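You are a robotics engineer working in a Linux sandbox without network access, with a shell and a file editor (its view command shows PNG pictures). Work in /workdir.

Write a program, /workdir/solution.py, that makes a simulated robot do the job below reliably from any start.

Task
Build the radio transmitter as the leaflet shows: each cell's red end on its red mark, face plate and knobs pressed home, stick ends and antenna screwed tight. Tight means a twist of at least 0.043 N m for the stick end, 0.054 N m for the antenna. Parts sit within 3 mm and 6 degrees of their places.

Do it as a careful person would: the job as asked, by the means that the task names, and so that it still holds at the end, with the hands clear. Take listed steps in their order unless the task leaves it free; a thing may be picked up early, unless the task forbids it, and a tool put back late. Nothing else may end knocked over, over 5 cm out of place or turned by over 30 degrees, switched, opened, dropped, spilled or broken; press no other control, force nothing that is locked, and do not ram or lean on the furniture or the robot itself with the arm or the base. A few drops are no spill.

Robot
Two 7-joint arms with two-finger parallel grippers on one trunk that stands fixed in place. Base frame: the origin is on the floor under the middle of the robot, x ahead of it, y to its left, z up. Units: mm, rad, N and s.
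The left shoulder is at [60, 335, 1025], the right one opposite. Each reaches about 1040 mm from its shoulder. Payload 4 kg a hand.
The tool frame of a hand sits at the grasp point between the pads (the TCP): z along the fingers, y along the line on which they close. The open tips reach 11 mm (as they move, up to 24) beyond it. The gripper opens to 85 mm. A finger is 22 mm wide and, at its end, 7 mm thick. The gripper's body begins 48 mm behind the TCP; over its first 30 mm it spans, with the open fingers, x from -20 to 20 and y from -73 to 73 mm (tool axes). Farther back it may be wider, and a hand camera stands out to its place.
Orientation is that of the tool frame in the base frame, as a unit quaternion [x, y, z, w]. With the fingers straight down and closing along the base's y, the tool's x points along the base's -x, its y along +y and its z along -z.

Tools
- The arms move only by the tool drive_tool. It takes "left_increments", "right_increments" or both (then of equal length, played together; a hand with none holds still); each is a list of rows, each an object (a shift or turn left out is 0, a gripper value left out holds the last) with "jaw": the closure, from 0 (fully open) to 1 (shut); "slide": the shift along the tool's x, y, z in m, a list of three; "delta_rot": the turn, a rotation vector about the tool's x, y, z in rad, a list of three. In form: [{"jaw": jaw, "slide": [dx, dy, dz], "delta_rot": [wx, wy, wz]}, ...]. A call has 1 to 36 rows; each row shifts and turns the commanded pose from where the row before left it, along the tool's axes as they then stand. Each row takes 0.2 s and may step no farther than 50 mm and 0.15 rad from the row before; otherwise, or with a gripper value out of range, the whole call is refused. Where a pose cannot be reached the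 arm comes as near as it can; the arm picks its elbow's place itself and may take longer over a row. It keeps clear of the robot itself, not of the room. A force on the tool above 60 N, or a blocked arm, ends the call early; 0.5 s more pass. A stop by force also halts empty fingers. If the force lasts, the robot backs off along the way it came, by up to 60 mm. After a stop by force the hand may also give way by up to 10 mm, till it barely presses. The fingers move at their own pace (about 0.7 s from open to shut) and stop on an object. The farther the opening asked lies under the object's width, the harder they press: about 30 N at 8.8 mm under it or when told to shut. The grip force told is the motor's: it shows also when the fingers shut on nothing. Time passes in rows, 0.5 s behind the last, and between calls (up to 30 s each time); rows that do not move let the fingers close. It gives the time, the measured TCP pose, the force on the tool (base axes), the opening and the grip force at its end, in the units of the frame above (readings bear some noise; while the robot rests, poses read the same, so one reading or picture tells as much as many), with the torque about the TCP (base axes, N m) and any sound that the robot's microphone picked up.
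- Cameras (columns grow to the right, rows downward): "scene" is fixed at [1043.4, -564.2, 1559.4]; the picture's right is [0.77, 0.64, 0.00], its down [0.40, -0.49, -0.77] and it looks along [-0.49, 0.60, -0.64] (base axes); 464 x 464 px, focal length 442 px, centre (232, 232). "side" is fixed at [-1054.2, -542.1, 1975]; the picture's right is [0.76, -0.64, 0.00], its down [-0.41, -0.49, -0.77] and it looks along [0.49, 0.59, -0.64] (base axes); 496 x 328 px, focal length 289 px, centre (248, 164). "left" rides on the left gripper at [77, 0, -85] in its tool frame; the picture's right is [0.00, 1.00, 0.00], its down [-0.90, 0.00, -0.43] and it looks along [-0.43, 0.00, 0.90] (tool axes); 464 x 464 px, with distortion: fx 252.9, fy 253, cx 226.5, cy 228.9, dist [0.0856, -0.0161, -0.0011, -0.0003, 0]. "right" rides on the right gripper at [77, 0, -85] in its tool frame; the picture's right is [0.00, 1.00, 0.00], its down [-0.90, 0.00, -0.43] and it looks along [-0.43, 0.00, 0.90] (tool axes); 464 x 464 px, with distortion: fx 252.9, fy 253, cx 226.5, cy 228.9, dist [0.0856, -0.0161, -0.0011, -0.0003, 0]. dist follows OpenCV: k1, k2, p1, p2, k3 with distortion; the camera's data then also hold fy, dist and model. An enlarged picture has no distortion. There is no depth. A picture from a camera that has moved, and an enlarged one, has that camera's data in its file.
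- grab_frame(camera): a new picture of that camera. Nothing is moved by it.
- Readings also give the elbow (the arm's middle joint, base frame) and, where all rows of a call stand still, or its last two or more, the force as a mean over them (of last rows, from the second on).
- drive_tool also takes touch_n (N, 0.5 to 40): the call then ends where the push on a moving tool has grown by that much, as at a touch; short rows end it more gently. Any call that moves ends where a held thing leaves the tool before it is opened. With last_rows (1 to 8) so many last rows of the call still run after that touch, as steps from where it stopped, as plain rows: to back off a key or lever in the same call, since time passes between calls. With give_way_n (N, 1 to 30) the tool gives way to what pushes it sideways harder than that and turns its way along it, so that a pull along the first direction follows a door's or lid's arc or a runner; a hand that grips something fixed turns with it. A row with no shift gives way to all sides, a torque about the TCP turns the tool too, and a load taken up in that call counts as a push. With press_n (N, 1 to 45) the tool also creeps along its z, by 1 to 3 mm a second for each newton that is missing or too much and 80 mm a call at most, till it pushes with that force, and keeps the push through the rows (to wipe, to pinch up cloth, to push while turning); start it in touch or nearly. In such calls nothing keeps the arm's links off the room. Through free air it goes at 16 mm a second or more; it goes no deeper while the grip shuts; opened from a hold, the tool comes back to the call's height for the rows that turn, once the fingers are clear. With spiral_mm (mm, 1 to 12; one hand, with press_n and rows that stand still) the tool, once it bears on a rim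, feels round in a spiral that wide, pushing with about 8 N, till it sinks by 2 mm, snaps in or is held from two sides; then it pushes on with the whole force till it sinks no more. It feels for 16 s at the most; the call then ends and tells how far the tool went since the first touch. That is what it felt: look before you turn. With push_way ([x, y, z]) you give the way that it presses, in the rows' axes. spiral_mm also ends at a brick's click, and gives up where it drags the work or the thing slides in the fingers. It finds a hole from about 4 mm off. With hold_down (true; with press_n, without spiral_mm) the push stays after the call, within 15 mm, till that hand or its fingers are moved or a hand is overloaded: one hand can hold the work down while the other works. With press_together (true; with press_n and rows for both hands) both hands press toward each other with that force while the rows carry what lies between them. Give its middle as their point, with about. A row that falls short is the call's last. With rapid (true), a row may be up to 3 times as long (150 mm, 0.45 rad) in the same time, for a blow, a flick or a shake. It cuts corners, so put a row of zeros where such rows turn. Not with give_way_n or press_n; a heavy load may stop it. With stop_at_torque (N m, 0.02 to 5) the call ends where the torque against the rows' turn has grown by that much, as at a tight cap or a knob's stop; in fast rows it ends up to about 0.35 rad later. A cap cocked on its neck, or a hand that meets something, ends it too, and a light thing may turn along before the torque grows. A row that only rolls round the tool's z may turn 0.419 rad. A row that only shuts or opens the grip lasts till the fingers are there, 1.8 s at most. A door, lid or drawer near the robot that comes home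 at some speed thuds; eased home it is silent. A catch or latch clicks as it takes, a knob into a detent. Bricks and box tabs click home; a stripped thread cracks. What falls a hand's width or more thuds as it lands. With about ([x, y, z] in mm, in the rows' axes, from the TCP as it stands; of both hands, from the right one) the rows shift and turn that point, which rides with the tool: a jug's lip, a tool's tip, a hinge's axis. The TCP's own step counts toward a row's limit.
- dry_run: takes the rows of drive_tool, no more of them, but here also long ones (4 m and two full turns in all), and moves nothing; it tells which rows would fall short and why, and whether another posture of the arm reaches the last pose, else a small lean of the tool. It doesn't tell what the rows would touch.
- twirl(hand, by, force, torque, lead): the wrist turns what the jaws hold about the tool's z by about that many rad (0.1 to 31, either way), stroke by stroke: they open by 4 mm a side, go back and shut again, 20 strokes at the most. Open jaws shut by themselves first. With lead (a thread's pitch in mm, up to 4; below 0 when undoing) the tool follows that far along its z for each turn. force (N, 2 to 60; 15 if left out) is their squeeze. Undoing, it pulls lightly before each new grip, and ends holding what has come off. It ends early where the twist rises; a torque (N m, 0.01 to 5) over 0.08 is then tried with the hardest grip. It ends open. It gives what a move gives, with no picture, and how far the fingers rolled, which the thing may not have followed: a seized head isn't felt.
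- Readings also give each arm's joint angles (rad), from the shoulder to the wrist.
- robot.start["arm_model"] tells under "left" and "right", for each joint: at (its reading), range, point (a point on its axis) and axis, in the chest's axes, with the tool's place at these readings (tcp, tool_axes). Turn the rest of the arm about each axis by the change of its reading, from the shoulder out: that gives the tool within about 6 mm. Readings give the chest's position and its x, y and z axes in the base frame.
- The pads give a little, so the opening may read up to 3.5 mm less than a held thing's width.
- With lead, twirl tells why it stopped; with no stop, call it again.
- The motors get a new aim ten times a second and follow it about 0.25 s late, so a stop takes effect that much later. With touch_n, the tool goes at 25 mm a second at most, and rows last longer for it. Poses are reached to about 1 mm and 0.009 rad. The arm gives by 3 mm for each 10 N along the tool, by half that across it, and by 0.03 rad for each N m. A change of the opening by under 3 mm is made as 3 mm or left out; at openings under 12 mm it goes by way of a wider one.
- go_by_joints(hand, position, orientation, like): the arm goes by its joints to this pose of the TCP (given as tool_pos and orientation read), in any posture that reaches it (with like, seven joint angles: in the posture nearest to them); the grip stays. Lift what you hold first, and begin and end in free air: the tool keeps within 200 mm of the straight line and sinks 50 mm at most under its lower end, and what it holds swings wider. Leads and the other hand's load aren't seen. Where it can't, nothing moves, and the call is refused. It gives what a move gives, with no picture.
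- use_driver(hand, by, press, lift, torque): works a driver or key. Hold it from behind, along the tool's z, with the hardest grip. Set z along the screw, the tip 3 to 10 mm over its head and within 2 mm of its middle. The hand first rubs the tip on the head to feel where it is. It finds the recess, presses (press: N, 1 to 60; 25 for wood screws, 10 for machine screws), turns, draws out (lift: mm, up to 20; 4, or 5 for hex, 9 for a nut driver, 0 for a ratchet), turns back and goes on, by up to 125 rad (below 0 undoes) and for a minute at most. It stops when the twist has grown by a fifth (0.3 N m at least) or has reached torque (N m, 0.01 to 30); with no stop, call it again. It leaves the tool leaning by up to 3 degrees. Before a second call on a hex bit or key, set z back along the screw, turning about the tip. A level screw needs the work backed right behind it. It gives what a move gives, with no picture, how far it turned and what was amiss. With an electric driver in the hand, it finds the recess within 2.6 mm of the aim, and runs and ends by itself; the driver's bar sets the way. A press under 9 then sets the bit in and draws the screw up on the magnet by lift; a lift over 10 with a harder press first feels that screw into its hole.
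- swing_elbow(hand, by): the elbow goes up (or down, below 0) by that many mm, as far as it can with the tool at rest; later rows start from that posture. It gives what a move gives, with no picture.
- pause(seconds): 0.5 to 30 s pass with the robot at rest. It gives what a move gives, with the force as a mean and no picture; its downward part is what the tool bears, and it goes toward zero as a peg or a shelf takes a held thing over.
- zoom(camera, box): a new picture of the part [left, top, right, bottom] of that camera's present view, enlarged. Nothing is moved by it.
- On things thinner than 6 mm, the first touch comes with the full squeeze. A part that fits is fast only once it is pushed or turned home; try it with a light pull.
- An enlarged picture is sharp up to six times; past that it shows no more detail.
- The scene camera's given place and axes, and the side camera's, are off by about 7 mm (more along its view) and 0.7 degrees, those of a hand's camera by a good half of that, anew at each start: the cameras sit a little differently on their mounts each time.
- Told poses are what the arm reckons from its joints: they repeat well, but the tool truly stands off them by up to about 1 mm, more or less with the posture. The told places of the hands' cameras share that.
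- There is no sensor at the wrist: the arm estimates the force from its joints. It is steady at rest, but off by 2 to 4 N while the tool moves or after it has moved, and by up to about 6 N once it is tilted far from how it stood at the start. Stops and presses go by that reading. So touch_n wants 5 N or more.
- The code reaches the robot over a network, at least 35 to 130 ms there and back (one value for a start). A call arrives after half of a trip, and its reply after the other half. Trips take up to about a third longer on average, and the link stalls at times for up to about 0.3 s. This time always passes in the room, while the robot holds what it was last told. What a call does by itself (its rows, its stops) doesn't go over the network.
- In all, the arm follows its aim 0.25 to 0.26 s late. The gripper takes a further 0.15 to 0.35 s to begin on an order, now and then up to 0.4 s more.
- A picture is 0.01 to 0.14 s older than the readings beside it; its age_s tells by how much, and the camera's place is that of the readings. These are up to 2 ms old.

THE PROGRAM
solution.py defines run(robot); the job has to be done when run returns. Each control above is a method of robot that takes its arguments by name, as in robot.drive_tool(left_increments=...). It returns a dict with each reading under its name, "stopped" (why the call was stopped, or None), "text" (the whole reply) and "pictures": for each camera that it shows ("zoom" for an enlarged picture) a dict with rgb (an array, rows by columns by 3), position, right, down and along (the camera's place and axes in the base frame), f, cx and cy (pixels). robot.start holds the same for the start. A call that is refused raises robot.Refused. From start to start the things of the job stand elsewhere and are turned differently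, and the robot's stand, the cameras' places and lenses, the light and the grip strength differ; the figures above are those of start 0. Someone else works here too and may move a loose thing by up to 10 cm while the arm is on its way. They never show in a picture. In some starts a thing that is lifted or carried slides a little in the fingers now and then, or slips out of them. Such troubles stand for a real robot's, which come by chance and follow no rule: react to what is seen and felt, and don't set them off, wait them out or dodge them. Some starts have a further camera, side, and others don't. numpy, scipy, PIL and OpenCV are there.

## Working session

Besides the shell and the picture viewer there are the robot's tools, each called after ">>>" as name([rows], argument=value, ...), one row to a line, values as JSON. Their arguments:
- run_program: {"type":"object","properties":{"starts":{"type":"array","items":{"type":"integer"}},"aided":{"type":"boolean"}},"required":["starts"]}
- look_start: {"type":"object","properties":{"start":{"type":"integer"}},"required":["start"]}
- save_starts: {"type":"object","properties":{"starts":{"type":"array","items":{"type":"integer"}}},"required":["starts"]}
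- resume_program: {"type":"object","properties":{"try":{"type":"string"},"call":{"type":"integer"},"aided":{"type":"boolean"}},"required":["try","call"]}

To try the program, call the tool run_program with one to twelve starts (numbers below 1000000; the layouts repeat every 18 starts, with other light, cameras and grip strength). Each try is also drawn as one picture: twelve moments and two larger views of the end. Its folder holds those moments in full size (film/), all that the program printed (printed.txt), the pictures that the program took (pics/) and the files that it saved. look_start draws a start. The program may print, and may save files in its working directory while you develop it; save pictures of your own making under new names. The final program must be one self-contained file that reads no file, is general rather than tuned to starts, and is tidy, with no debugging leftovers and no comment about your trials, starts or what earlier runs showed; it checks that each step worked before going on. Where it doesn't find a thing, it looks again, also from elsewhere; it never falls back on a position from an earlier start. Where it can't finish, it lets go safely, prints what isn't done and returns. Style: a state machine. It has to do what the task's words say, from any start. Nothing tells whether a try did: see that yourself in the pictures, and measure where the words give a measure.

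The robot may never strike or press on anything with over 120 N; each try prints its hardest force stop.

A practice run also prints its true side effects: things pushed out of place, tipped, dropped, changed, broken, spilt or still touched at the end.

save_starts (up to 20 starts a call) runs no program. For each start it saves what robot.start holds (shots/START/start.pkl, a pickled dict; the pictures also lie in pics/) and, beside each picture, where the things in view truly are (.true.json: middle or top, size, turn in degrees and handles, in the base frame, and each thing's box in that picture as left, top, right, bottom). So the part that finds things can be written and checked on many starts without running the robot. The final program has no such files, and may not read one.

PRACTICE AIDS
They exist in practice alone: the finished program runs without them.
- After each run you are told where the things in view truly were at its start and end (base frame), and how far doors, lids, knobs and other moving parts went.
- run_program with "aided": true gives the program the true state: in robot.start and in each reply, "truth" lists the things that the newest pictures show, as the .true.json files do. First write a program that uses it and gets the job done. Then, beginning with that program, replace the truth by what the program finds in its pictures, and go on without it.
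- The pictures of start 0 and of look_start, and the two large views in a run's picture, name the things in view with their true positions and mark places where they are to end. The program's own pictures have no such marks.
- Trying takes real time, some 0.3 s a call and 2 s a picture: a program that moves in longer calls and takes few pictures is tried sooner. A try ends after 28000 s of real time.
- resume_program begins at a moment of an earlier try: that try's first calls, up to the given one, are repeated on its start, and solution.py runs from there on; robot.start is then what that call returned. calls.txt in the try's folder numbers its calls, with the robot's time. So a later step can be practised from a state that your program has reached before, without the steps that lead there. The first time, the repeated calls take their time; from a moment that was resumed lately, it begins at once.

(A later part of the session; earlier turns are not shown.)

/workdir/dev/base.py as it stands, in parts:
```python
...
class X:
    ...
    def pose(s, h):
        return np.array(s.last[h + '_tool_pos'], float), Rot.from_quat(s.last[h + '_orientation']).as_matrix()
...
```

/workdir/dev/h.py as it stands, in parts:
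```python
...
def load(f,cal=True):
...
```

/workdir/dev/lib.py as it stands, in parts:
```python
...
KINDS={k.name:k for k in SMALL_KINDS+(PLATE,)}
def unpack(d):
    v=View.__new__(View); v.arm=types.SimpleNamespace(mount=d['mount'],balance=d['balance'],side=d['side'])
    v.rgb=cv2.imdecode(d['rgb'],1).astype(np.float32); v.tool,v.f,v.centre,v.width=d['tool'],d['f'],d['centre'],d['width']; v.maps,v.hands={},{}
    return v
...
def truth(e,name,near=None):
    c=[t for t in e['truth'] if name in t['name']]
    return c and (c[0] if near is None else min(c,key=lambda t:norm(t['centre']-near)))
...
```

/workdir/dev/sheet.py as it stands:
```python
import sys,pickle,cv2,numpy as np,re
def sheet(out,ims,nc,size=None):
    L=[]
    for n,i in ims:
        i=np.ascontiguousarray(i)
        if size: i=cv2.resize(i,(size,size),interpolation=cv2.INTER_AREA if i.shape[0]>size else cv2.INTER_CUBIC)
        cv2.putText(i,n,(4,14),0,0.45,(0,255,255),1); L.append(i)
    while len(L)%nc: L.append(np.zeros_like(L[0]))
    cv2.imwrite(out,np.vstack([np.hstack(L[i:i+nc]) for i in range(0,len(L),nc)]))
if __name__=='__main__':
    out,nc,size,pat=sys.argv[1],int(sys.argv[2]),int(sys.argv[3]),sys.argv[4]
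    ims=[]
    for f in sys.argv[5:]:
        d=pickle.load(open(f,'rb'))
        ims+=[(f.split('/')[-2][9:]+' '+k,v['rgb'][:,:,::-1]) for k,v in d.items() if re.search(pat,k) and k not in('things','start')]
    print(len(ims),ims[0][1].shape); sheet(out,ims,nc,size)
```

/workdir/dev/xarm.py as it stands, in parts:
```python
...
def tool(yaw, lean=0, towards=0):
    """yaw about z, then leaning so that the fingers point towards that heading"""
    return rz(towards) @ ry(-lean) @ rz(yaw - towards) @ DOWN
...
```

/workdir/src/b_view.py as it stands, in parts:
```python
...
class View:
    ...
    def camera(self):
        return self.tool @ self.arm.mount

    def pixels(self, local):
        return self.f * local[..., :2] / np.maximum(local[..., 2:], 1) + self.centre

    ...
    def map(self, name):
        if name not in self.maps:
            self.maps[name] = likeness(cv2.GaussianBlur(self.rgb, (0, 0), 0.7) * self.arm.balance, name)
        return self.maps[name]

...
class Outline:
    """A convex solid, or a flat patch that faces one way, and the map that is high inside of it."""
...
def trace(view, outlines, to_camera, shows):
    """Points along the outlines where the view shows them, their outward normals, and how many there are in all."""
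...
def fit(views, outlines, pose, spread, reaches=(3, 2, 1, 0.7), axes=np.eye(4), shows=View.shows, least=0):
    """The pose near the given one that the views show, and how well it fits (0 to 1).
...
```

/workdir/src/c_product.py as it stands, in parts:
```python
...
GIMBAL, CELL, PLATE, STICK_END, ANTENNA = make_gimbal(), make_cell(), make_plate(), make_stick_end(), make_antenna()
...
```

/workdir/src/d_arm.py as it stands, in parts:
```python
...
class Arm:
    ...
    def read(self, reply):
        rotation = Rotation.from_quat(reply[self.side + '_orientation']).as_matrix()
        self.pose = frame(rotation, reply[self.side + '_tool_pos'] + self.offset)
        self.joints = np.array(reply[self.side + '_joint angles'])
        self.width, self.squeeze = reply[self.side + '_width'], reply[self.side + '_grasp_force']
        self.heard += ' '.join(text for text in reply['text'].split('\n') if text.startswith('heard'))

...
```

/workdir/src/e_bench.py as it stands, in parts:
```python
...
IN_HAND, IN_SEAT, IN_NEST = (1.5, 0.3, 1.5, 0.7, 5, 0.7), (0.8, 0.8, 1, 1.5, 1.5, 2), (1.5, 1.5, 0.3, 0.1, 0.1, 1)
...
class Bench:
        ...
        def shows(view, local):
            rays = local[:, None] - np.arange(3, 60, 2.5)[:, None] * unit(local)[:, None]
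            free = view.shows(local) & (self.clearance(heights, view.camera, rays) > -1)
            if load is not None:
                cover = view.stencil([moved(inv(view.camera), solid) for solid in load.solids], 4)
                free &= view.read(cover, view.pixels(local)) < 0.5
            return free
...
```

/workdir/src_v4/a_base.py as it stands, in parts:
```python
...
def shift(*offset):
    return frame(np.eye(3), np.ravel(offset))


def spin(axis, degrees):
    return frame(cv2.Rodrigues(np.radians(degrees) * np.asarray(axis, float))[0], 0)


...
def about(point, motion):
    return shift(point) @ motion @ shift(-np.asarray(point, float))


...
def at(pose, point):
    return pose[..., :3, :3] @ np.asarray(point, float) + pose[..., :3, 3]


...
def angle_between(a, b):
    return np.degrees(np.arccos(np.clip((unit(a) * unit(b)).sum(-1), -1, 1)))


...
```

View /workdir/v/a.png

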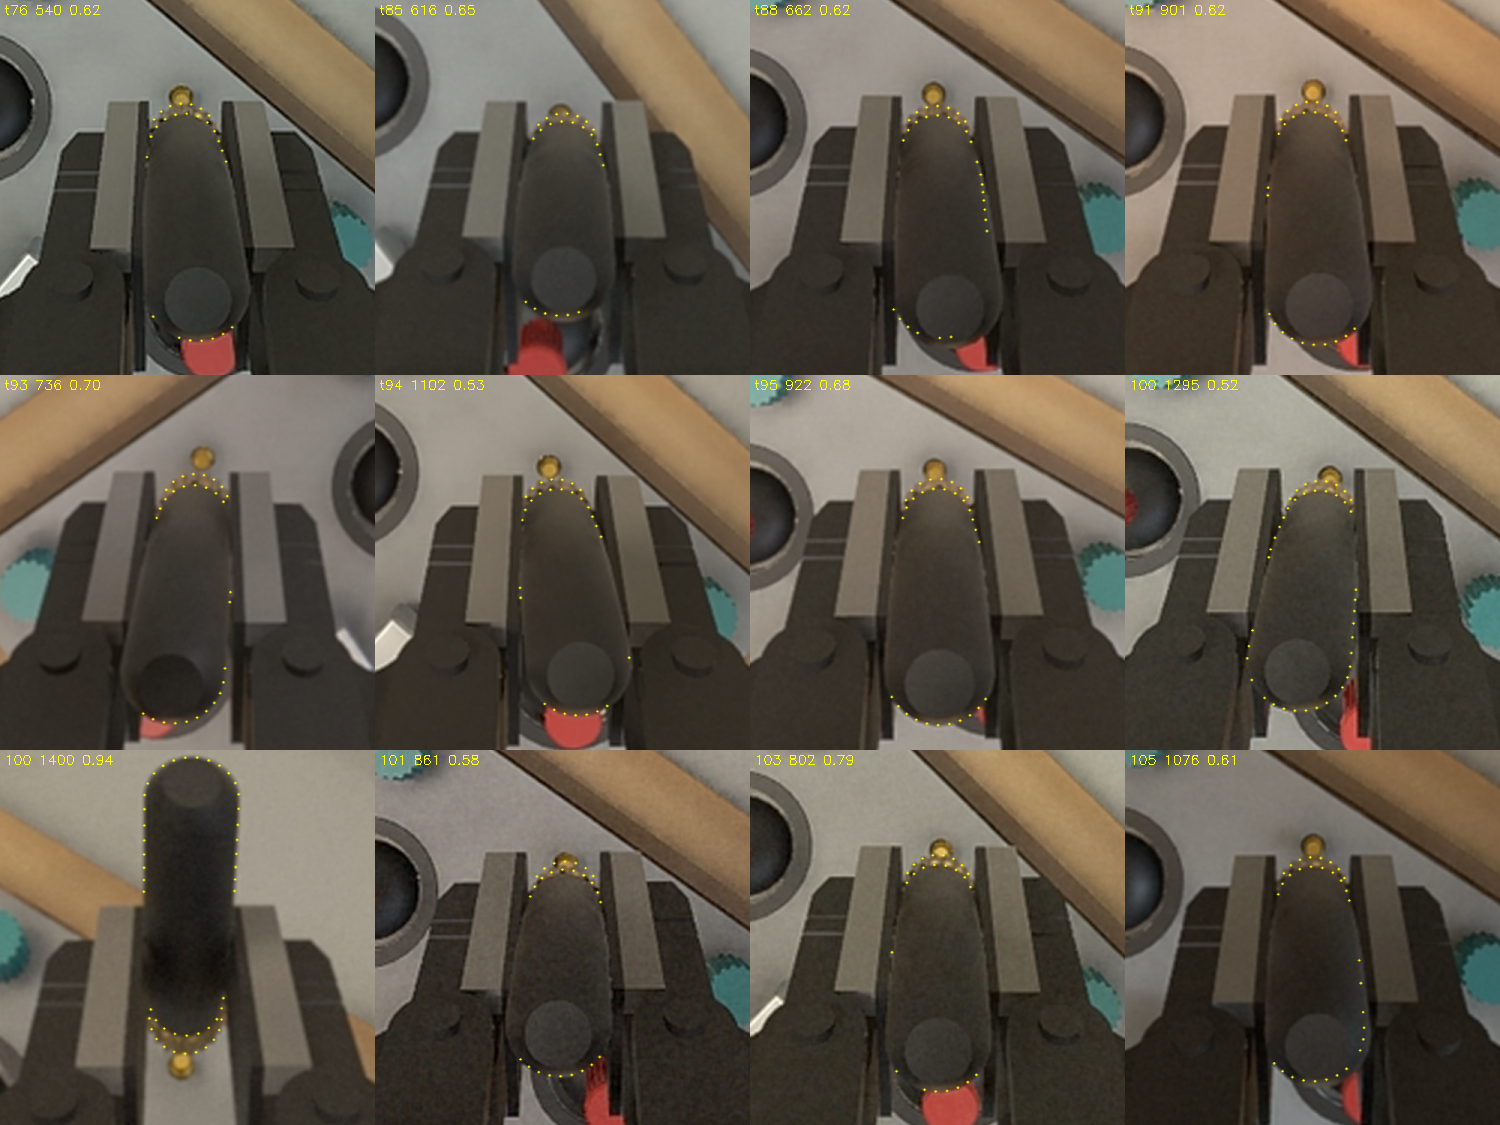

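```bash
cd /workdir; cat > dev/t58.py <<'E'
exec(open('/workdir/dev/lib.py').read())
E=pickle.load(open('/workdir/bench/load.pkl','rb'))
import collections; S=collections.defaultdict(list)
for e in E:
    v=unpack(e['view']); k=KINDS[e['kind']]; pose=v.tool@e['hold']
    murk = cv2.erode(v.map('black'), np.ones((7, 7), np.uint8))*('black' in k.colours)
    sh=lambda _,local: v.shows(local, True) & (v.read(murk, v.pixels(local)) < 0.5)
    p,s=fit([v],k.outlines,pose,IN_HAND,axes=v.tool,shows=sh)
    t=truth(e,k.name,at(pose,k.middle))
    tr,total=trace(v,k.outlines,inv(v.camera)@p,sh); n=sum(len(q[1]) for q in tr)
    S[k.name].append((s,n/max(total,1)))
    if t and k is not PLATE:
        d=t['centre']-at(pose,k.middle); dt=t['tilt']-angle_between(pose[:3,2],Z)
        if norm(d)>2.8 or abs(dt)>5 or s<0.5: print(e['run'],e['call'],k.name,e['next'],'sup %.2f'%s,'slip world',d,'tool',d@v.tool[:3,:3],'dt %.0f'%dt,'fit err',t['centre']-at(p,k.middle))
for k,a in S.items(): print(k,len(a),'sup',np.percentile(np.array(a)[:,0],[0,5,50]),'vis',np.percentile(np.array(a)[:,1],[0,5,50]))
E
python dev/t58.py
```

```text
023_start41 213 stick gimbal INSERT sup 0.29 slip world [-17.28 -14.65   0.23] tool [-14.26 -17.22  -3.65] dt 1 fit err [-17.18 -14.32   0.62]
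023_start41 236 cell SET_DOWN sup 0.74 slip world [ 1.36 -0.22 -0.2 ] tool [-0.87  1.07 -0.19] dt -80 fit err [ 1.45 -0.4  -0.04]
023_start41 254 cell INSERT sup 0.71 slip world [ 0.47 -1.64 -1.17] tool [ 1.65 -0.48  1.16] dt -76 fit err [ 0.53 -0.16 -0.3 ]
023_start41 336 cell SET_DOWN sup 0.66 slip world [ 1.01 -0.28 -0.19] tool [-0.77  0.74  0.02] dt -78 fit err [0.75 0.26 1.27]
023_start41 353 cell INSERT sup 0.71 slip world [ 0.99 -0.59 -0.05] tool [-0.6   0.99  0.06] dt -78 fit err [ 1.1  -0.7   0.19]
023_start41 441 stick end INSERT sup 0.85 slip world [3.13 0.39 0.49] tool [ 2.28 -0.76  2.09] dt -0 fit err [2.46 0.53 0.16]
023_start41 669 trim knob INSERT sup 0.88 slip world [ 2.84 -0.11  0.7 ] tool [ 2.79 -0.65  0.57] dt -0 fit err [2.14 0.12 0.93]
023_start42 92 stick gimbal INSERT sup 0.96 slip world [-0.98 -3.02  0.34] tool [3.02 0.97 0.33] dt 0 fit err [-1.15 -1.6  -0.61]
023_start42 211 cell INSERT sup 0.76 slip world [-0.46  0.3  -0.36] tool [ 0.3  -0.46  0.36] dt -80 fit err [-0.44  0.39 -0.4 ]
023_start42 231 cell INSERT sup 0.75 slip world [-0.46 -1.23  0.12] tool [-1.23 -0.47 -0.13] dt -80 fit err [-0.41 -0.45  0.15]
023_start43 179 stick gimbal INSERT sup 0.00 slip world [ 252.61 -148.29  -51.92] tool [-156.93  252.02   18.82] dt -1 fit err [ 252.61 -148.29  -51.92]
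023_start43 199 cell INSERT sup 0.67 slip world [-0.37 -1.74  0.11] tool [ 1.74  0.35 -0.11] dt -79 fit err [-0.34 -0.89  0.03]
023_start43 219 cell INSERT sup 0.72 slip world [ 0.57 -0.3   0.16] tool [-0.3   0.56 -0.15] dt -80 fit err [0.62 0.21 0.46]
023_start44 130 stick gimbal SET_DOWN sup 0.85 slip world [ 1.34 -2.41  2.18] tool [ 3.37 -0.66  0.72] dt 1 fit err [ 1.51 -1.    0.97]
023_start44 191 cell INSERT sup 0.70 slip world [-0.34 -0.53  0.27] tool [-0.54 -0.34 -0.27] dt -79 fit err [-0.29  0.31  0.1 ]
023_start44 211 cell INSERT sup 0.69 slip world [ 0.43 -2.07  0.43] tool [-2.07  0.44 -0.44] dt -81 fit err [ 0.45 -1.32  0.35]
023_start44 375 stick end SET_DOWN sup 0.00 slip world [180.    29.26 -45.69] tool [  62.52 -170.28   49.37] dt 10 fit err [180.    29.26 -45.69]
023_start44 529 trim knob INSERT sup 0.88 slip world [ 2.38 -0.77  1.71] tool [ 2.96 -0.49 -0.47] dt -0 fit err [ 1.59 -0.13  2.27]
023_start45 154 cell INSERT sup 0.72 slip world [ 0.43 -1.02 -0.37] tool [-1.02  0.43  0.37] dt -80 fit err [ 0.4  -0.83  0.02]
023_start45 174 cell INSERT sup 0.75 slip world [ 0.3   1.02 -0.1 ] tool [1.02 0.3  0.1 ] dt -79 fit err [0.3  0.54 0.68]
023_start46 113 stick gimbal INSERT sup 0.65 slip world [-0.83  1.41 -3.58] tool [ 1.4  -0.85  3.58] dt 1 fit err [-0.66  2.03  1.05]
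023_start46 169 cell INSERT sup 0.73 slip world [-0.23  0.97  0.66] tool [ 0.97 -0.24 -0.66] dt -79 fit err [-0.16  0.87  0.94]
023_start46 189 cell INSERT sup 0.78 slip world [ 0.96 -0.71  0.15] tool [-0.71  0.96 -0.15] dt -79 fit err [ 0.99 -0.4   0.24]
023_start47 139 stick gimbal INSERT sup 0.95 slip world [-0.78  3.56 -3.15] tool [-3.56  0.8   3.14] dt 2 fit err [-0.56  1.48  0.28]
023_start47 162 stick gimbal INSERT sup 0.00 slip world [-328.63 -131.38  -52.21] tool [-331.8   131.85  -22.5 ] dt -0 fit err [-328.63 -131.38  -52.21]
023_start47 185 cell INSERT sup 0.72 slip world [-0.77 -1.36 -2.41] tool [-1.36 -0.76  2.41] dt -78 fit err [-0.73 -2.4  -0.85]
023_start47 205 cell INSERT sup 0.74 slip world [ 0.27 -0.29 -0.04] tool [-0.28  0.27  0.04] dt -79 fit err [ 0.35 -0.26  0.15]
023_start48 146 cell INSERT sup 0.78 slip world [-0.67  2.32 -0.67] tool [-2.32  0.67  0.67] dt -79 fit err [-0.64  1.88 -0.69]
023_start48 167 cell INSERT sup 0.80 slip world [-0.58 -3.41 -2.01] tool [-3.4  -0.65  2.01] dt -67 fit err [-0.71 -2.38 -1.24]
023_start48 376 stick end SET_DOWN sup 0.79 slip world [-1.89  2.33 -0.63] tool [-3.    0.46  0.47] dt -1 fit err [-1.52  1.39 -0.54]
023_start49 156 cell INSERT sup 0.74 slip world [0.63 0.56 0.2 ] tool [-0.56 -0.63 -0.2 ] dt -79 fit err [ 0.56  0.37 -0.51]
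023_start49 177 cell INSERT sup 0.69 slip world [-0.48 -1.39  0.1 ] tool [-1.38 -0.5  -0.11] dt -79 fit err [-0.43 -0.73  0.21]
023_start49 493 trim knob INSERT sup 0.71 slip world [ 1.24 -0.37 -2.8 ] tool [1.27 1.13 2.58] dt 5 fit err [ 1.33 -1.43 -0.69]
023_start51 160 cell INSERT sup 0.77 slip world [-0.02  2.05  0.86] tool [-2.04  0.03 -0.87] dt -80 fit err [-0.05  0.69 -0.32]
023_start51 182 cell INSERT sup 0.77 slip world [-0.52 -1.78 -0.61] tool [-1.78 -0.53  0.61] dt -80 fit err [-0.49 -1.29 -0.42]
023_start51 291 stick end SET_DOWN sup 1.00 slip world [-3.53 -1.16 -0.74] tool [-3.64 -0.72  0.75] dt 0 fit err [-1.03  0.14  0.27]
023_start51 317 stick end INSERT sup 0.58 slip world [-0.89 -2.94  0.98] tool [-2.67 -1.58  0.85] dt -1 fit err [-1.   -1.49  0.26]
023_start51 495 menu knob INSERT sup 0.84 slip world [-3.45 -1.39  0.04] tool [-3.65 -0.73 -0.03] dt -0 fit err [-2.36 -0.58 -0.24]
023_start51 526 trim knob INSERT sup 0.87 slip world [-3.21 -0.7  -0.39] tool [-3.28  0.22 -0.35] dt -0 fit err [-0.95 -0.17 -0.53]
023_start52 70 radio module INSERT sup 0.84 slip world [ 0.23  0.44 -3.2 ] tool [-0.49 -0.46  3.17] dt 1 fit err [-0.16  0.35 -1.23]
023_start52 109 stick gimbal INSERT sup 0.89 slip world [-1.71 -2.65 -3.67] tool [-2.67 -1.71  3.66] dt 1 fit err [-1.07 -1.28 -0.19]
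023_start52 152 cell INSERT sup 0.74 slip world [-1.14  1.4  -0.1 ] tool [-1.4   1.15  0.1 ] dt -80 fit err [-1.08  0.74 -0.91]
023_start52 172 cell INSERT sup 0.75 slip world [ 0.13  0.72 -1.01] tool [0.72 0.13 1.01] dt -78 fit err [ 0.2   0.04 -0.38]
023_start52 193 display module INSERT sup 1.00 slip world [ 0.5  -0.61 -2.8 ] tool [-0.15  0.59  2.84] dt 0 fit err [ 0.23 -0.29 -0.33]
023_start53 153 cell INSERT sup 0.73 slip world [-0.28 -0.26  0.23] tool [-0.26 -0.28 -0.23] dt -79 fit err [-0.13 -0.11  0.46]
023_start53 172 cell INSERT sup 0.69 slip world [-0.04  0.29  0.22] tool [ 0.29 -0.04 -0.22] dt -79 fit err [ 0.13 -0.32  0.6 ]
024_start54 188 cell INSERT sup 0.70 slip world [0.96 0.18 0.11] tool [ 0.18  0.96 -0.11] dt -78 fit err [0.97 0.02 0.31]
024_start54 207 cell INSERT sup 0.71 slip world [1.61 0.25 0.59] tool [ 0.26  1.61 -0.59] dt -80 fit err [ 1.71 -0.    0.84]
024_start54 497 trim knob INSERT sup 0.86 slip world [3.2  0.56 1.09] tool [ 3.3  -0.84 -0.37] dt 1 fit err [1.95 0.64 1.59]
024_start55 137 cell INSERT sup 0.76 slip world [-0.53  1.93  0.51] tool [-1.93  0.52 -0.5 ] dt -79 fit err [-0.44  0.87 -0.4 ]
024_start55 160 cell INSERT sup 0.74 slip world [-0.33  0.49  0.07] tool [ 0.5  -0.33 -0.07] dt -79 fit err [-0.23 -0.06  0.44]
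024_start56 157 stick gimbal INSERT sup 0.00 slip world [ 45.8  136.38   0.62] tool [132.92  46.33  29.73] dt -0 fit err [ 45.8  136.38   0.62]
024_start56 206 cell INSERT sup 0.76 slip world [ 0.   -1.29 -0.6 ] tool [-1.29  0.01  0.6 ] dt -79 fit err [-0.07 -1.2  -0.66]
024_start56 260 cell INSERT sup 0.00 slip world [ 55.13 101.13  -0.37] tool [101.13  55.11   0.28] dt 73 fit err [ 55.13 101.13  -0.37]
024_start56 379 stick end INSERT sup 0.77 slip world [-0.98 -2.05 -2.19] tool [3.08 0.62 0.33] dt 2 fit err [-0.5  -1.65 -2.19]
024_start56 487 stick end INSERT sup 0.83 slip world [-0.43 -1.72 -2.36] tool [2.79 0.58 0.78] dt -0 fit err [-0.63 -0.46 -2.04]
024_start57 138 cell INSERT sup 0.74 slip world [-1.48 -0.83 -2.19] tool [-0.84 -1.48  2.19] dt -79 fit err [-1.43 -1.28 -1.38]
024_start57 160 cell INSERT sup 0.74 slip world [ 0.18 -0.25 -0.23] tool [-0.24  0.19  0.23] dt -79 fit err [ 0.28 -0.44  0.29]
024_start58 137 cell INSERT sup 0.75 slip world [ 0.89 -1.49  0.7 ] tool [-1.48  0.89 -0.71] dt -80 fit err [ 0.87 -0.22  0.44]
024_start58 157 cell INSERT sup 0.73 slip world [ 1.2  -0.43  0.52] tool [-0.43  1.2  -0.53] dt -79 fit err [ 1.28 -0.5   0.56]
024_start58 225 stick end INSERT sup 0.96 slip world [ 0.3  -0.88  1.06] tool [1.41 0.06 0.06] dt 173 fit err [ 0.87 -2.15  0.87]
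024_start58 532 trim knob INSERT sup 0.88 slip world [ 3.26 -0.64  1.28] tool [ 3.48  0.53 -0.51] dt 1 fit err [ 2.11 -0.5   1.82]
024_start58 555 trim knob INSERT sup 0.88 slip world [ 2.29 -1.97  1.48] tool [ 3.01  1.49 -0.2 ] dt 2 fit err [ 1.75 -1.77  1.93]
024_start61 159 cell INSERT sup 0.74 slip world [ 1.07 -0.79  0.38] tool [-0.79  1.07 -0.38] dt -80 fit err [ 1.02 -0.23 -0.01]
024_start61 179 cell INSERT sup 0.69 slip world [0.14 0.17 0.85] tool [ 0.17  0.14 -0.85] dt -80 fit err [ 0.19 -0.18  1.11]
024_start61 215 display module INSERT sup 0.96 slip world [ 1.49 -0.09 -2.99] tool [0.76 0.09 3.25] dt -1 fit err [ 0.79 -0.31 -0.09]
024_start61 464 menu knob INSERT sup 0.93 slip world [-1.89 -3.23  2.53] tool [ 4.17  1.55 -0.8 ] dt -0 fit err [-1.73 -1.94  1.58]
024_start62 100 stick gimbal SET_DOWN sup 0.85 slip world [-0.38 -3.1   0.91] tool [2.51 1.18 1.7 ] dt -0 fit err [-0.86 -1.73  0.85]
024_start62 160 cell INSERT sup 0.78 slip world [-1.49 -0.08  0.04] tool [ 0.08  1.49 -0.05] dt -79 fit err [-1.38 -0.48 -0.59]
024_start62 181 cell INSERT sup 0.76 slip world [0.28 0.89 0.45] tool [ 0.89  0.29 -0.45] dt -79 fit err [0.33 0.26 0.82]
024_start62 335 stick end SET_DOWN sup 0.00 slip world [-56.22  31.63 -51.41] tool [61.84 -0.3  54.59] dt 87 fit err [-56.22  31.63 -51.41]
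024_start62 357 stick end INSERT sup 0.80 slip world [-0.65  1.84 -2.45] tool [0.9  1.79 2.41] dt 3 fit err [-0.25  1.26 -0.62]
024_start65 93 stick gimbal SET_DOWN sup 0.91 slip world [-0.75 -2.73  0.97] tool [2.28 1.43 1.3 ] dt 1 fit err [-1.   -1.72  0.08]
024_start65 155 cell INSERT sup 0.72 slip world [ 0.31  0.98 -0.09] tool [0.98 0.31 0.08] dt -79 fit err [0.24 0.68 0.17]
024_start65 177 cell INSERT sup 0.72 slip world [0.39 0.59 0.45] tool [ 0.59  0.39 -0.44] dt -78 fit err [0.45 0.18 0.72]
024_start65 505 antenna INSERT sup 0.44 slip world [0.37 0.56 0.77] tool [ 0.89 -0.26 -0.43] dt 1 fit err [0.24 0.67 0.87]
024_start66 132 cell INSERT sup 0.64 slip world [ 0.55 -1.42  0.8 ] tool [ 1.43 -0.55 -0.8 ] dt -80 fit err [ 0.65 -1.13  0.46]
024_start66 151 cell INSERT sup 0.69 slip world [ 0.21 -1.3   0.52] tool [-1.31  0.21 -0.52] dt -79 fit err [ 0.29 -1.33  0.42]
024_start66 502 trim knob INSERT sup 0.70 slip world [ 0.73 -2.27  0.45] tool [1.47 1.92 0.2 ] dt 89 fit err [ 1.1  -2.35  0.79]
024_start66 535 trim knob INSERT sup 0.70 slip world [ 0.85 -0.64 -0.02] tool [0.84 0.5  0.43] dt 90 fit err [ 0.88 -0.51  0.03]
024_start66 566 trim knob INSERT sup 0.82 slip world [ 3.05 -1.08  0.04] tool [-3.12 -0.53  0.68] dt 91 fit err [ 2.68 -1.02  1.14]
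024_start66 598 trim knob INSERT sup 0.62 slip world [ 1.38 -0.85 -0.6 ] tool [1.36 0.55 0.92] dt 88 fit err [ 0.86 -0.75  0.56]
024_start66 626 trim knob INSERT sup 0.59 slip world [ 4.35 -1.51 -0.67] tool [3.87 0.02 2.59] dt 90 fit err [ 4.3  -1.65 -0.04]
024_start66 658 trim knob INSERT sup 0.71 slip world [ 3.68 -2.65  0.03] tool [-4.28 -1.13  0.95] dt 87 fit err [ 3.32 -2.47  1.22]
024_start68 130 cell INSERT sup 0.66 slip world [-0.07 -2.71 -0.63] tool [2.72 0.07 0.62] dt -79 fit err [ 0.01 -1.64 -0.52]
024_start68 152 cell INSERT sup 0.72 slip world [ 0.56  0.52 -0.1 ] tool [0.51 0.56 0.1 ] dt -79 fit err [0.57 0.1  0.61]
024_start69 101 stick gimbal SET_DOWN sup 0.41 slip world [  4.66  -1.07 -15.23] tool [-9.06 -1.44 13.06] dt 2 fit err [ 2.81 -0.44 -6.26]
024_start69 167 cell INSERT sup 0.70 slip world [-1.32 -1.44 -0.32] tool [-1.45 -1.31  0.33] dt -79 fit err [-1.22 -1.08 -0.09]
024_start69 236 cell SET_DOWN sup 0.69 slip world [-0.15  0.37 -0.13] tool [-0.3  -0.25 -0.17] dt -89 fit err [-0.09  0.35  0.23]
024_start69 254 cell INSERT sup 0.74 slip world [-0.63  1.03  0.33] tool [ 1.03 -0.64 -0.33] dt -56 fit err [-0.58  0.52  0.77]
024_start69 275 display module INSERT sup 1.00 slip world [-0.17  0.47 -4.25] tool [-1.12 -0.44  4.11] dt 1 fit err [ 0.16  0.56 -0.8 ]
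024_start69 326 stick end SET_DOWN sup 0.95 slip world [-3.32  0.11 -0.58] tool [-2.83 -1.72  0.65] dt 0 fit err [-1.55  0.66  0.37]
024_start69 349 stick end RECOVER sup 0.00 slip world [-93.89 152.98 -83.02] tool [119.51 157.23  10.42] dt 87 fit err [-93.89 152.98 -83.02]
024_start71 73 radio module INSERT sup 0.99 slip world [-0.4  -3.9   0.57] tool [3.76 0.42 1.17] dt -0 fit err [-0.35 -1.34  0.28]
024_start71 115 stick gimbal INSERT sup 0.75 slip world [-0.16 -3.63  0.54] tool [3.66 0.16 0.27] dt -0 fit err [-0.48 -3.13  1.41]
024_start71 158 cell INSERT sup 0.82 slip world [ 0.65 -0.34 -0.38] tool [-0.35  0.65  0.38] dt -79 fit err [ 0.57 -0.29 -0.17]
024_start71 179 cell INSERT sup 0.78 slip world [ 0.96  1.52 -0.25] tool [1.51 0.97 0.24] dt -79 fit err [0.86 0.06 0.15]
024_start71 266 stick end INSERT sup 0.62 slip world [ 1.14 -1.18 -2.49] tool [0.52 0.94 2.79] dt 1 fit err [ 1.17 -0.7  -0.5 ]
025_start76 172 cell INSERT sup 0.74 slip world [-0.77 -0.78  0.57] tool [-0.78 -0.77 -0.56] dt -79 fit err [-0.73 -0.64  0.62]
025_start76 192 cell INSERT sup 0.73 slip world [ 0.46 -0.26  0.83] tool [-0.25  0.46 -0.84] dt -79 fit err [ 0.47 -0.5   1.08]
025_start82 143 radio module INSERT sup 0.87 slip world [-0.03  0.64 -4.35] tool [-0.99 -0.64  4.23] dt 1 fit err [ 0.41  0.62 -1.26]
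025_start82 203 stick gimbal INSERT sup 0.91 slip world [ 0.29  2.09 -3.01] tool [-3.18 -0.29  1.82] dt 0 fit err [-0.02  1.15 -0.66]
025_start82 225 cell INSERT sup 0.75 slip world [-0.66 -1.02 -0.32] tool [-1.02 -0.66  0.33] dt -79 fit err [-0.53 -0.76 -0.37]
025_start85 110 stick gimbal INSERT sup 0.58 slip world [  0.67   0.46 -12.65] tool [-5.06  0.67 11.6 ] dt 12 fit err [ 1.68 -0.15 -8.8 ]
025_start85 151 cell INSERT sup 0.65 slip world [ 0.41 -1.97 -0.03] tool [ 1.97 -0.39  0.03] dt -79 fit err [ 0.45 -1.23 -0.36]
025_start85 170 cell INSERT sup 0.72 slip world [1.07 0.   0.82] tool [ 0.    1.06 -0.83] dt -78 fit err [ 1.14 -0.68  0.72]
025_start85 542 trim knob INSERT sup 0.93 slip world [ 2.53 -0.42  1.39] tool [ 2.65  0.87 -0.83] dt -0 fit err [ 1.89 -0.47  1.55]
025_start88 184 stick gimbal INSERT sup 0.97 slip world [ 0.64 -3.01  1.73] tool [ 3.46 -0.67 -0.24] dt 1 fit err [ 0.52 -1.04  1.13]
025_start88 226 stick gimbal INSERT sup 0.98 slip world [ 0.58 -2.5   1.33] tool [ 2.83 -0.58 -0.11] dt 0 fit err [ 0.28 -1.28  0.93]
025_start88 282 cell INSERT sup 0.71 slip world [-0.82  2.2   0.81] tool [ 2.2  -0.83 -0.81] dt 52 fit err [-0.76  1.61  0.97]
025_start88 302 cell INSERT sup 0.74 slip world [ 1.1  -1.95  0.78] tool [-1.95  1.12 -0.77] dt -79 fit err [ 1.22 -1.14  0.77]
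025_start88 567 menu knob INSERT sup 0.91 slip world [2.69 1.15 0.06] tool [ 2.84 -0.72 -0.05] dt -0 fit err [ 1.19  1.05 -0.29]
025_start88 615 trim knob INSERT sup 0.76 slip world [ 0.36  0.66 -3.46] tool [2.63 0.44 2.34] dt 4 fit err [ 0.36 -0.49 -1.01]
026_start91 167 radio module INSERT sup 0.66 slip world [ 0.12  0.65 -3.79] tool [2.86 0.1  2.57] dt 0 fit err [ 0.27 -0.81 -1.82]
026_start91 307 cell SET_DOWN sup 0.60 slip world [-0.04  0.24 -2.03] tool [-1.45  0.07  1.44] dt -30 fit err [ 0.87 -0.27 -1.19]
026_start91 325 cell INSERT sup 0.66 slip world [-0.02 -3.42  0.69] tool [ 3.42  0.02 -0.69] dt -36 fit err [ 0.01 -2.12  0.54]
026_start91 385 display module SET_DOWN sup 1.00 slip world [-0.73 -2.31  1.57] tool [ 2.83 -0.52  0.25] dt -0 fit err [-0.18 -1.02  1.02]
026_start91 403 cell INSERT sup 0.73 slip world [ 0.41 -1.25  0.22] tool [-1.25  0.4  -0.22] dt 34 fit err [ 0.49 -0.56  0.18]
026_start91 521 stick end SET_DOWN sup 0.93 slip world [ 0.42 -0.31 -3.59] tool [ 2.43 -0.52  2.65] dt -1 fit err [ 0.63  0.12 -1.12]
026_start91 780 menu knob INSERT sup 0.90 slip world [3.41 0.12 0.94] tool [ 3.54  0.03 -0.12] dt 0 fit err [2.33 0.09 2.19]
026_start91 850 trim knob INSERT sup 0.89 slip world [-0.23  0.91 -2.84] tool [2.5  0.   1.63] dt 2 fit err [-0.13 -0.15 -1.19]
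026_start91 873 trim knob INSERT sup 0.89 slip world [ 2.93 -0.97  1.  ] tool [ 3.19 -0.39  0.46] dt -0 fit err [ 1.66 -0.33  1.18]
026_start93 193 cell INSERT sup 0.76 slip world [-1.16  0.91  0.61] tool [-0.91  1.16 -0.6 ] dt -69 fit err [-1.08  0.36 -0.18]
026_start93 266 cell INSERT sup 0.74 slip world [0.17 0.59 0.33] tool [ 0.59  0.17 -0.33] dt -79 fit err [0.26 0.4  0.67]
026_start94 393 cell INSERT sup 0.72 slip world [-0.05 -0.3   0.27] tool [-0.29 -0.05 -0.28] dt -25 fit err [-0.04 -0.72  0.53]
027_start92 326 stick gimbal INSERT sup 0.00 slip world [ 115.11 -265.6   -58.79] tool [-263.96  116.76  -62.76] dt -21 fit err [ 115.11 -265.6   -58.79]
027_start95 305 cell SET_DOWN sup 0.74 slip world [1.3  0.68 0.01] tool [-0.05  1.47 -0.03] dt -79 fit err [1.23 0.85 0.85]
027_start95 323 cell INSERT sup 0.73 slip world [0.97 0.92 1.61] tool [-0.91 -0.98 -1.6 ] dt -79 fit err [1.02 0.33 0.56]
027_start95 343 cell INSERT sup 0.70 slip world [ 0.3   0.49 -0.35] tool [0.5  0.29 0.35] dt -78 fit err [0.37 0.18 0.19]
027_start96 233 stick gimbal INSERT sup 0.93 slip world [-0.7  -0.06 -3.22] tool [-1.35  0.7   2.93] dt 3 fit err [-0.63 -0.08 -0.37]
027_start96 332 cell SET_DOWN sup 0.75 slip world [0.08 1.24 0.11] tool [ 1.24  0.08 -0.11] dt -79 fit err [0.1  1.52 0.61]
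027_start96 350 cell INSERT sup 0.72 slip world [-0.67 -1.29  0.22] tool [-1.29 -0.66 -0.22] dt -79 fit err [-0.53 -0.77 -0.16]
027_start97 239 stick gimbal INSERT sup 0.00 slip world [ 228.12 -232.04  -51.45] tool [-238.24  227.53   -1.28] dt -1 fit err [ 228.12 -232.04  -51.45]
027_start97 259 cell INSERT sup 0.67 slip world [-0.57  0.45 -0.35] tool [-0.52  0.57  0.24] dt -80 fit err [-0.44 -0.05 -1.28]
027_start97 399 cell INSERT sup 0.67 slip world [-0.5   0.34 -3.04] tool [-0.33  0.51  3.04] dt -59 fit err [-0.41  1.55 -2.34]
027_start97 821 stick end SET_DOWN sup 0.61 slip world [0.75 0.52 0.97] tool [ 0.53  0.91 -0.82] dt 13 fit err [0.02 0.27 1.13]
027_start97 842 stick end SET_DOWN sup 0.91 slip world [ 0.23 -0.82 -1.24] tool [-0.75  0.22  1.28] dt 6 fit err [ 0.24 -0.5  -0.72]
027_start97 863 stick end INSERT sup 0.97 slip world [-0.57 -0.47  2.55] tool [ 1.57  0.31 -2.12] dt 8 fit err [-0.52 -0.47  1.2 ]
027_start97 890 stick end INSERT sup 0.93 slip world [-1.58 -1.01 -4.42] tool [-1.97  1.57  4.09] dt 4 fit err [-2.42 -0.04 -4.07]
027_start99 323 stick gimbal RECOVER sup 0.32 slip world [  2.06 -13.15  -4.1 ] tool [ 5.07  1.42 12.9 ] dt 10 fit err [  1.8  -12.17   0.08]
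028_start100 159 radio module SET_DOWN sup 0.90 slip world [-0.63  1.5   0.74] tool [-1.5   0.63 -0.74] dt 88 fit err [-0.14  1.76 -0.41]
028_start100 182 radio module SET_DOWN sup 0.86 slip world [-2.14  2.17 -2.4 ] tool [ 2.12 -2.94  1.37] dt 0 fit err [-1.2   2.32 -0.96]
028_start100 599 cell INSERT sup 0.68 slip world [ 0.65 -1.06 -0.84] tool [ 1.06 -0.65  0.84] dt -89 fit err [ 0.64 -0.58 -0.97]
028_start100 621 cell INSERT sup 0.73 slip world [0.95 0.35 0.27] tool [ 0.36  0.95 -0.27] dt -79 fit err [1.06 0.07 0.54]
028_start100 953 stick end SET_DOWN sup 0.65 slip world [ 0.6   3.05 -0.34] tool [-3.06 -0.6   0.19] dt -1 fit err [ 0.66  1.76 -0.83]
028_start101 132 radio module SET_DOWN sup 0.82 slip world [-2.72 -0.5  -0.56] tool [2.41 0.92 1.12] dt 90 fit err [-0.36  0.16 -1.25]
028_start101 225 stick gimbal SET_DOWN sup 0.84 slip world [ 0.44 -3.25  1.75] tool [3.39 0.43 1.45] dt 1 fit err [ 0.28 -1.77  0.85]
028_start101 268 stick gimbal INSERT sup 0.00 slip world [329.07 223.54   4.  ] tool [204.48 328.03  94.11] dt -0 fit err [329.07 223.54   4.  ]
028_start101 291 cell INSERT sup 0.60 slip world [-0.66 -3.63  0.29] tool [3.6  0.68 0.53] dt -79 fit err [-0.57 -3.1   0.65]
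028_start101 313 cell INSERT sup 0.71 slip world [ 0.59 -0.97  0.28] tool [-0.97  0.59 -0.28] dt -80 fit err [ 0.68 -0.6   0.15]
028_start101 837 trim knob INSERT sup 0.88 slip world [ 2.21 -1.73 -0.39] tool [2.59 0.57 0.99] dt 1 fit err [ 1.13 -1.16  0.13]
028_start102 137 cell INSERT sup 0.77 slip world [ 0.71 -1.21  0.18] tool [ 1.21 -0.72 -0.18] dt -80 fit err [ 0.76 -0.24  0.11]
028_start102 209 cell INSERT sup 0.66 slip world [0.41 0.99 0.59] tool [ 0.99  0.42 -0.59] dt -79 fit err [0.51 0.61 0.52]
028_start103 97 stick gimbal INSERT sup 0.90 slip world [ 1.35 -2.55  0.97] tool [-1.38  1.37 -2.34] dt -0 fit err [ 0.45 -1.46  2.03]
028_start103 244 cell SET_DOWN sup 0.95 slip world [ 0.21 -1.33 -1.38] tool [-1.32  0.22  1.38] dt -62 fit err [0.43 0.42 0.07]
028_start103 295 cell INSERT sup 0.70 slip world [ 0.12 -0.69  0.69] tool [ 0.69 -0.12 -0.69] dt -83 fit err [ 0.19 -0.72  0.23]
028_start103 350 cell INSERT sup 0.74 slip world [ 0.48 -0.8   0.54] tool [-0.8   0.48 -0.54] dt -52 fit err [ 0.5  -0.46  0.39]
028_start103 406 display module INSERT sup 1.00 slip world [ 0.16 -1.   -2.89] tool [0.16 1.   2.9 ] dt 1 fit err [-0.11 -0.34 -0.18]
028_start103 710 trim knob INSERT sup 0.76 slip world [-0.38  0.73 -3.32] tool [ 2.66 -0.28  2.12] dt 1 fit err [-0.38 -0.15 -1.03]
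028_start104 247 cell INSERT sup 0.69 slip world [1.04 0.63 1.12] tool [ 0.87  1.04 -0.95] dt -20 fit err [1.09 0.94 1.2 ]
028_start104 267 cell INSERT sup 0.72 slip world [0.88 0.17 0.76] tool [ 0.17  0.87 -0.77] dt -79 fit err [0.92 0.41 0.76]
028_start105 202 stick gimbal INSERT sup 0.51 slip world [-0.57 -5.58 -8.52] tool [-0.9   0.61 10.15] dt 11 fit err [-0.39 -4.33 -1.89]
028_start105 364 stick gimbal SET_DOWN sup 0.98 slip world [-1.45 -2.14  1.87] tool [3.19 0.18 0.14] dt -2 fit err [-0.51 -0.54  1.34]
028_start105 401 cell INSERT sup 0.68 slip world [-0.35 -3.98  0.03] tool [ 3.98  0.36 -0.04] dt -77 fit err [-0.36 -2.24 -0.33]
028_start105 488 cell INSERT sup 0.67 slip world [ 0.42 -1.18  0.41] tool [-1.18  0.41 -0.4 ] dt 13 fit err [ 0.41 -0.8   0.4 ]
028_start105 608 stick end INSERT sup 0.76 slip world [-0.73 -2.69 -0.32] tool [1.46 0.54 2.33] dt 3 fit err [-0.56 -2.58 -0.24]
028_start105 773 stick end INSERT sup 0.70 slip world [ 0.23 -2.74 -1.3 ] tool [ 2.95 -0.32 -0.7 ] dt 1 fit err [ 0.25 -1.09 -0.36]
028_start105 899 menu knob SET_DOWN sup 0.87 slip world [2.57 2.69 1.44] tool [ 3.85  0.87 -0.61] dt -0 fit err [1.49 1.11 1.86]
028_start105 987 trim knob INSERT sup 0.94 slip world [ 2.75 -0.86 -0.49] tool [2.53 1.01 1.07] dt -0 fit err [ 1.57 -0.84  1.02]
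radio module 49 sup [0.65 0.73 0.85] vis [0.81 0.87 1.61]
stick gimbal 120 sup [0.   0.27 0.9 ] vis [0.   0.2  1.03]
cell 85 sup [0.   0.65 0.72] vis [0.   0.65 0.67]
display module 47 sup [0.87 0.91 1.  ] vis [1.84 1.9  1.94]
face plate 29 sup [0.93 0.94 0.95] vis [191.  192.2 224. ]
stick end 122 sup [0.   0.58 0.82] vis [0.   0.32 0.59]
menu knob 34 sup [0.76 0.78 0.87] vis [0.82 1.61 1.86]
trim knob 87 sup [0.59 0.7  0.88] vis [0.66 0.7  1.5 ]
antenna 33 sup [0.44 0.51 0.63] vis [0.33 0.34 0.41]
```

```bash
cd /workdir; cat > dev/t59.py <<'E'
exec(open('/workdir/dev/lib.py').read())
E=[e for e in pickle.load(open('/workdir/bench/load.pkl','rb')) if e['kind']=='antenna']
res={}
for e in E:
    v=unpack(e['view']); k=ANTENNA; hold=e['hold']; middle=at(hold,k.middle)
    if angle_between(at(v.tool@hold,k.middle)-v.camera[:3,3],(v.tool@hold)[:3,2])<160: continue
    murk = cv2.erode(v.map('black'), np.ones((7, 7), np.uint8))
    sh=lambda _,local: v.shows(local, True) & (v.read(murk, v.pixels(local)) < 0.5)
    for name,outl,least in (('now',k.outlines,0),('l.4',k.outlines,.4),('l.4r',[k.outlines[0],Outline(k.outlines[1].points,'dark',rough=0.35)],.4),
            ('ends',[k.outlines[0],Outline(k.outlines[1].points,'dark',keep=lambda p:abs(p[:,2]-52)>24,rough=0.3)],.3)):
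        def attempt(x,z,turn):
            return fit([v],outl,v.tool@shift(x,0,z)@about(middle,spin(Y,turn))@hold,IN_HAND,axes=v.tool,shows=sh,least=least)
        p,s=attempt(0,0,0); o=[attempt(*q) for q in product((-5,0,5),(0,5),(-12,0,12))]
        bad=[t for q,t in o if norm((q-p)[:2,3])>2.5]
        res.setdefault(name,[]).append((s,max(bad),norm((p-v.tool@hold)[:2,3])))
for n,r in res.items():
    r=np.array(r); print(n,'true',np.percentile(r[:,0],[0,10,50]),'best wrong',np.percentile(r[:,1],[50,90,100]),'margin',np.sort(r[:,0]-r[:,1])[:8],'foot moved',np.percentile(r[:,2],[50,90,100]))
E
python dev/t59.py
```

```text
now true [0.44 0.52 0.62] best wrong [0.53 0.67 1.  ] margin [-0.23 -0.22 -0.1  -0.07 -0.06 -0.06 -0.02  0.  ] foot moved [0.53 1.15 2.24]
l.4 true [0.44 0.52 0.61] best wrong [0.45 0.56 1.  ] margin [-0.06 -0.01  0.    0.    0.01  0.04  0.07  0.09] foot moved [0.53 1.15 2.24]
l.4r true [0.53 0.64 0.72] best wrong [0.5  0.69 1.  ] margin [-0.07 -0.06  0.    0.    0.06  0.06  0.06  0.1 ] foot moved [0.55 1.12 2.19]
ends true [0.52 0.68 0.76] best wrong [0.54 0.64 0.89] margin [-0.05  0.08  0.08  0.1   0.11  0.12  0.14  0.15] foot moved [0.56 1.15 2.21]
```

```bash
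cd /workdir; for r in 101 105; do grep -B9 -A8 "SETBACK a move was refused" runs/028_start$r/log.txt | cut -c1-200; echo ------; done
```

```text
    .r n3 [509.6 145.1 828.1] e[0.  0.5 0.6] a0.1 F[-1.5  1.2  1.2] w85.1  
    .r n2 [509.9 144.2 804.3] e[ 0.3 -0.4  0. ] a0.2 F[-2.3  1.1  3.8] w85.1 touch=12 
   fit pick radio module sup 1.00 d[-1.1 -0.8  0.7] r[-0.1  0.2 -0. ] TRUE d[ 0.1 -0.1  0.5] y-10 t90
    .r n3 [538.8 161.1 811.2] e[-0.2 -0.2 -0.4] a0.2 F[-1.3  0.3  1.7] w50.0  
    .r n9 [539.1 161.5 776.8] e[ 0.1  0.2 -0.2] a0.2 F[-1.9  1.6  2.3] w50.0 touch=7 
    .r n1 [539.  161.7 777.3] e[-0.   0.3  0.4] a0.3 F[-1.4  1.5  1.4] w40.0  
    .r n3 [538.5 160.9 811.3] e[-0.5 -0.4 -0.3] a0.1 F[-1.6  1.2 -1.1] w40.0  
CARRY #173 t336 radio module
    .r n4 [538.5 161.7 942.1] e[-0.3  0.5  0.4] a0.2 F[-0.6  0.1  0.7] w40.0  
  SETBACK a move was refused: it found no way there; nothing moved
RECOVER #176 t338 radio module
    .r n1 [538.6 161.5 941.7] e[-0.1  0.1 -0.2] a0.2 F[-0.5  0.3  0.8] w40.0  
    .r n4 [538.9 161.4 836.4] e[-0.1  0.1 -0.3] a0.3 F[0.1 1.5 2.8] w40.0  
    .r n2 [540.2 160.9 811.1] e[ 1.2 -0.4 -0.5] a0.2 F[-2.   1.7  0.7] w40.0 touch=12 
    .r n7 [539.4 161.8 786.4] e[ 0.4  0.5 -0.6] a0.2 F[-1.6  1.2  3.1] w40.0 touch=7 
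    .r n8 [538.5 162.  776.9] e[-0.5  0.7  0.9] a0.4 F[-1.1  0.9  3.7] w40.0 touch=5 
    .r n1 [538.7 161.6 775.8] e[-0.1  0.  -0.6] a0.2 F[-1.2  0.8  2. ] w49.6  
    .r n3 [538.8 161.3 811.3] e[ 0.  -0.3  0.1] a0.2 F[-1.   0.6 -1.1] w49.6  
------
   ways menu knob 2 1.00 [497.   73.6 753.1] y-93.0 t90.0 ; 1.00 [497.   73.6 753.1] y87.0 t90.0 TRUE d[0.  0.6 0.1] y87 t90
   ways menu knob 2 1.01 [497.   73.6 753.1] y87.1 t90.0 ; 1.01 [497.   73.6 753.1] y-92.9 t90.0 TRUE d[0.  0.6 0.1] y87 t90
    .l n12 [537.  119.2 859.1] e[-0.1 -0.2 -0.2] a0.2 F[-0.3 -2.5 -1.6] w85.2  
   ways menu knob 3 1.07 [497.2  73.8 753. ] y-93.3 t90.0 TRUE d[0.2 0.8 0. ] y87 t90
PLAN #880 t1904 menu knob
   move menu knob left w26 gap5.0 c6.3 seat=True lean 39>51 take[512.9  72.9 768.9] put[606.9 -27.  812.5]
PICK #880 t1904 menu knob
    .l n3 [536.7 119.5 941.6] e[-0.4  0.2 -0.1] a0.1 F[-0.6 -1.4 -1.3] w85.2  
    .l n7 [502.5 194.  960.5] e[-0.7  0.4 -0.6] a0.1 F[ 2.  -2.1 -0.4] w85.2  
  SETBACK a move was refused: it found no way there; nothing moved
RECOVER #884 t1912 menu knob
SURVEY #884 t1912 menu knob
CHOOSE #884 t1912 menu knob
INSPECT #884 t1912 menu knob
    .l n5 [501.2 105.1 901.2] e[ 1.  -0.4  0.8] a0.2 F[ 1.4 -0.9 -0.2] w85.2  
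    .l n9 [485.4  45.5 900.7] e[0.7 0.5 0.2] a0.4 F[2.3 0.4 1.4] w85.2  
   ways menu knob 2 1.05 [497.4  73.8 753. ] y-92.6 t90.0 ; 1.05 [497.4  73.8 753. ] y87.4 t90.0 TRUE d[0.4 0.8 0. ] y87 t90
   ways menu knob 2 1.06 [497.4  73.9 753. ] y87.3 t90.0 ; 1.06 [497.4  73.9 753. ] y-92.7 t90.0 TRUE d[0.4 0.9 0. ] y87 t90
------
```

```bash
cd /workdir; grep -E "^(17[4-6]|88[1-4]) " runs/028_start101/calls.txt | head -3; grep -E "^88[1-4] " runs/028_start105/calls.txt; awk '/INSPECT #884/,/CHECK/' runs/028_start105/log.txt | cut -c1-170 | grep -E "move|JUMP|^[A-Z]|SETB" | head -24; echo; grep -B14 "CARRY #173" runs/028_start101/log.txt | grep move;  awk '/RECOVER #176/,/CHECK/' runs/028_start101/log.txt | cut -c1-170 | grep -E "move|JUMP|^[A-Z]|SETB" | head -24; grep -c JUMP runs/02[78]*/log.txt | tr '\n' ' '
```

```text
174 337.5 s drive_tool
175 338.5 s drive_tool
176 340.1 s drive_tool
881 1909.7 s drive_tool
882 1911.7 s drive_tool
883 1913.4 s drive_tool
884 1913.4 s zoom
INSPECT #884 t1912 menu knob
PLAN #890 t1922 menu knob
   move menu knob left w26 gap5.0 c7.1 seat=False lean 13>13 take[496.8  73.8 769.9] put[560.2 194.6 781.9]
PICK #890 t1922 menu knob
CARRY #896 t1940 menu knob
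SET_DOWN #900 t1945 menu knob
INSPECT #904 t1952 menu knob
PLAN #910 t1959 menu knob
   move menu knob left w26 gap5.0 c3.7 seat=True lean 51>38 take[569.2 212.  777.8] put[620.8  -4.6 815.8]
PICK #910 t1959 menu knob
CARRY #918 t1976 menu knob
INSERT #921 t1983 menu knob
    .l JUMP [622.5  -6.3 816.7]
CHECK #927 t1992 menu knob

   move radio module right w40 gap5.0 c7.7 seat=True lean 51>39 take[540.  162.1 776.2] put[714.1  32.1 789.6]
RECOVER #176 t338 radio module
SURVEY #183 t348 radio module
CHOOSE #183 t348 radio module
INSPECT #183 t348 radio module
    .r JUMP [ 450.4 -380.1 1000.3]
PLAN #195 t377 radio module
   move radio module left w40 gap5.0 c8.3 seat=True lean 51>39 take[538.5 162.  776.3] put[714.   58.9 789.6]
PICK #195 t377 radio module
CARRY #201 t391 radio module
INSERT #205 t399 radio module
CHECK #209 t405 radio module
runs/027_start92/log.txt:10 runs/027_start95/log.txt:29 runs/027_start96/log.txt:4 runs/027_start97/log.txt:31 runs/027_start98/log.txt:9 runs/027_start99/log.txt:10 runs/028_start100/log.txt:26 runs/028_start101/log.txt:20 runs/028_start102/log.txt:13 runs/028_start103/log.txt:27 runs/028_start104/log.txt:30 runs/028_start105/log.txt:25 
```

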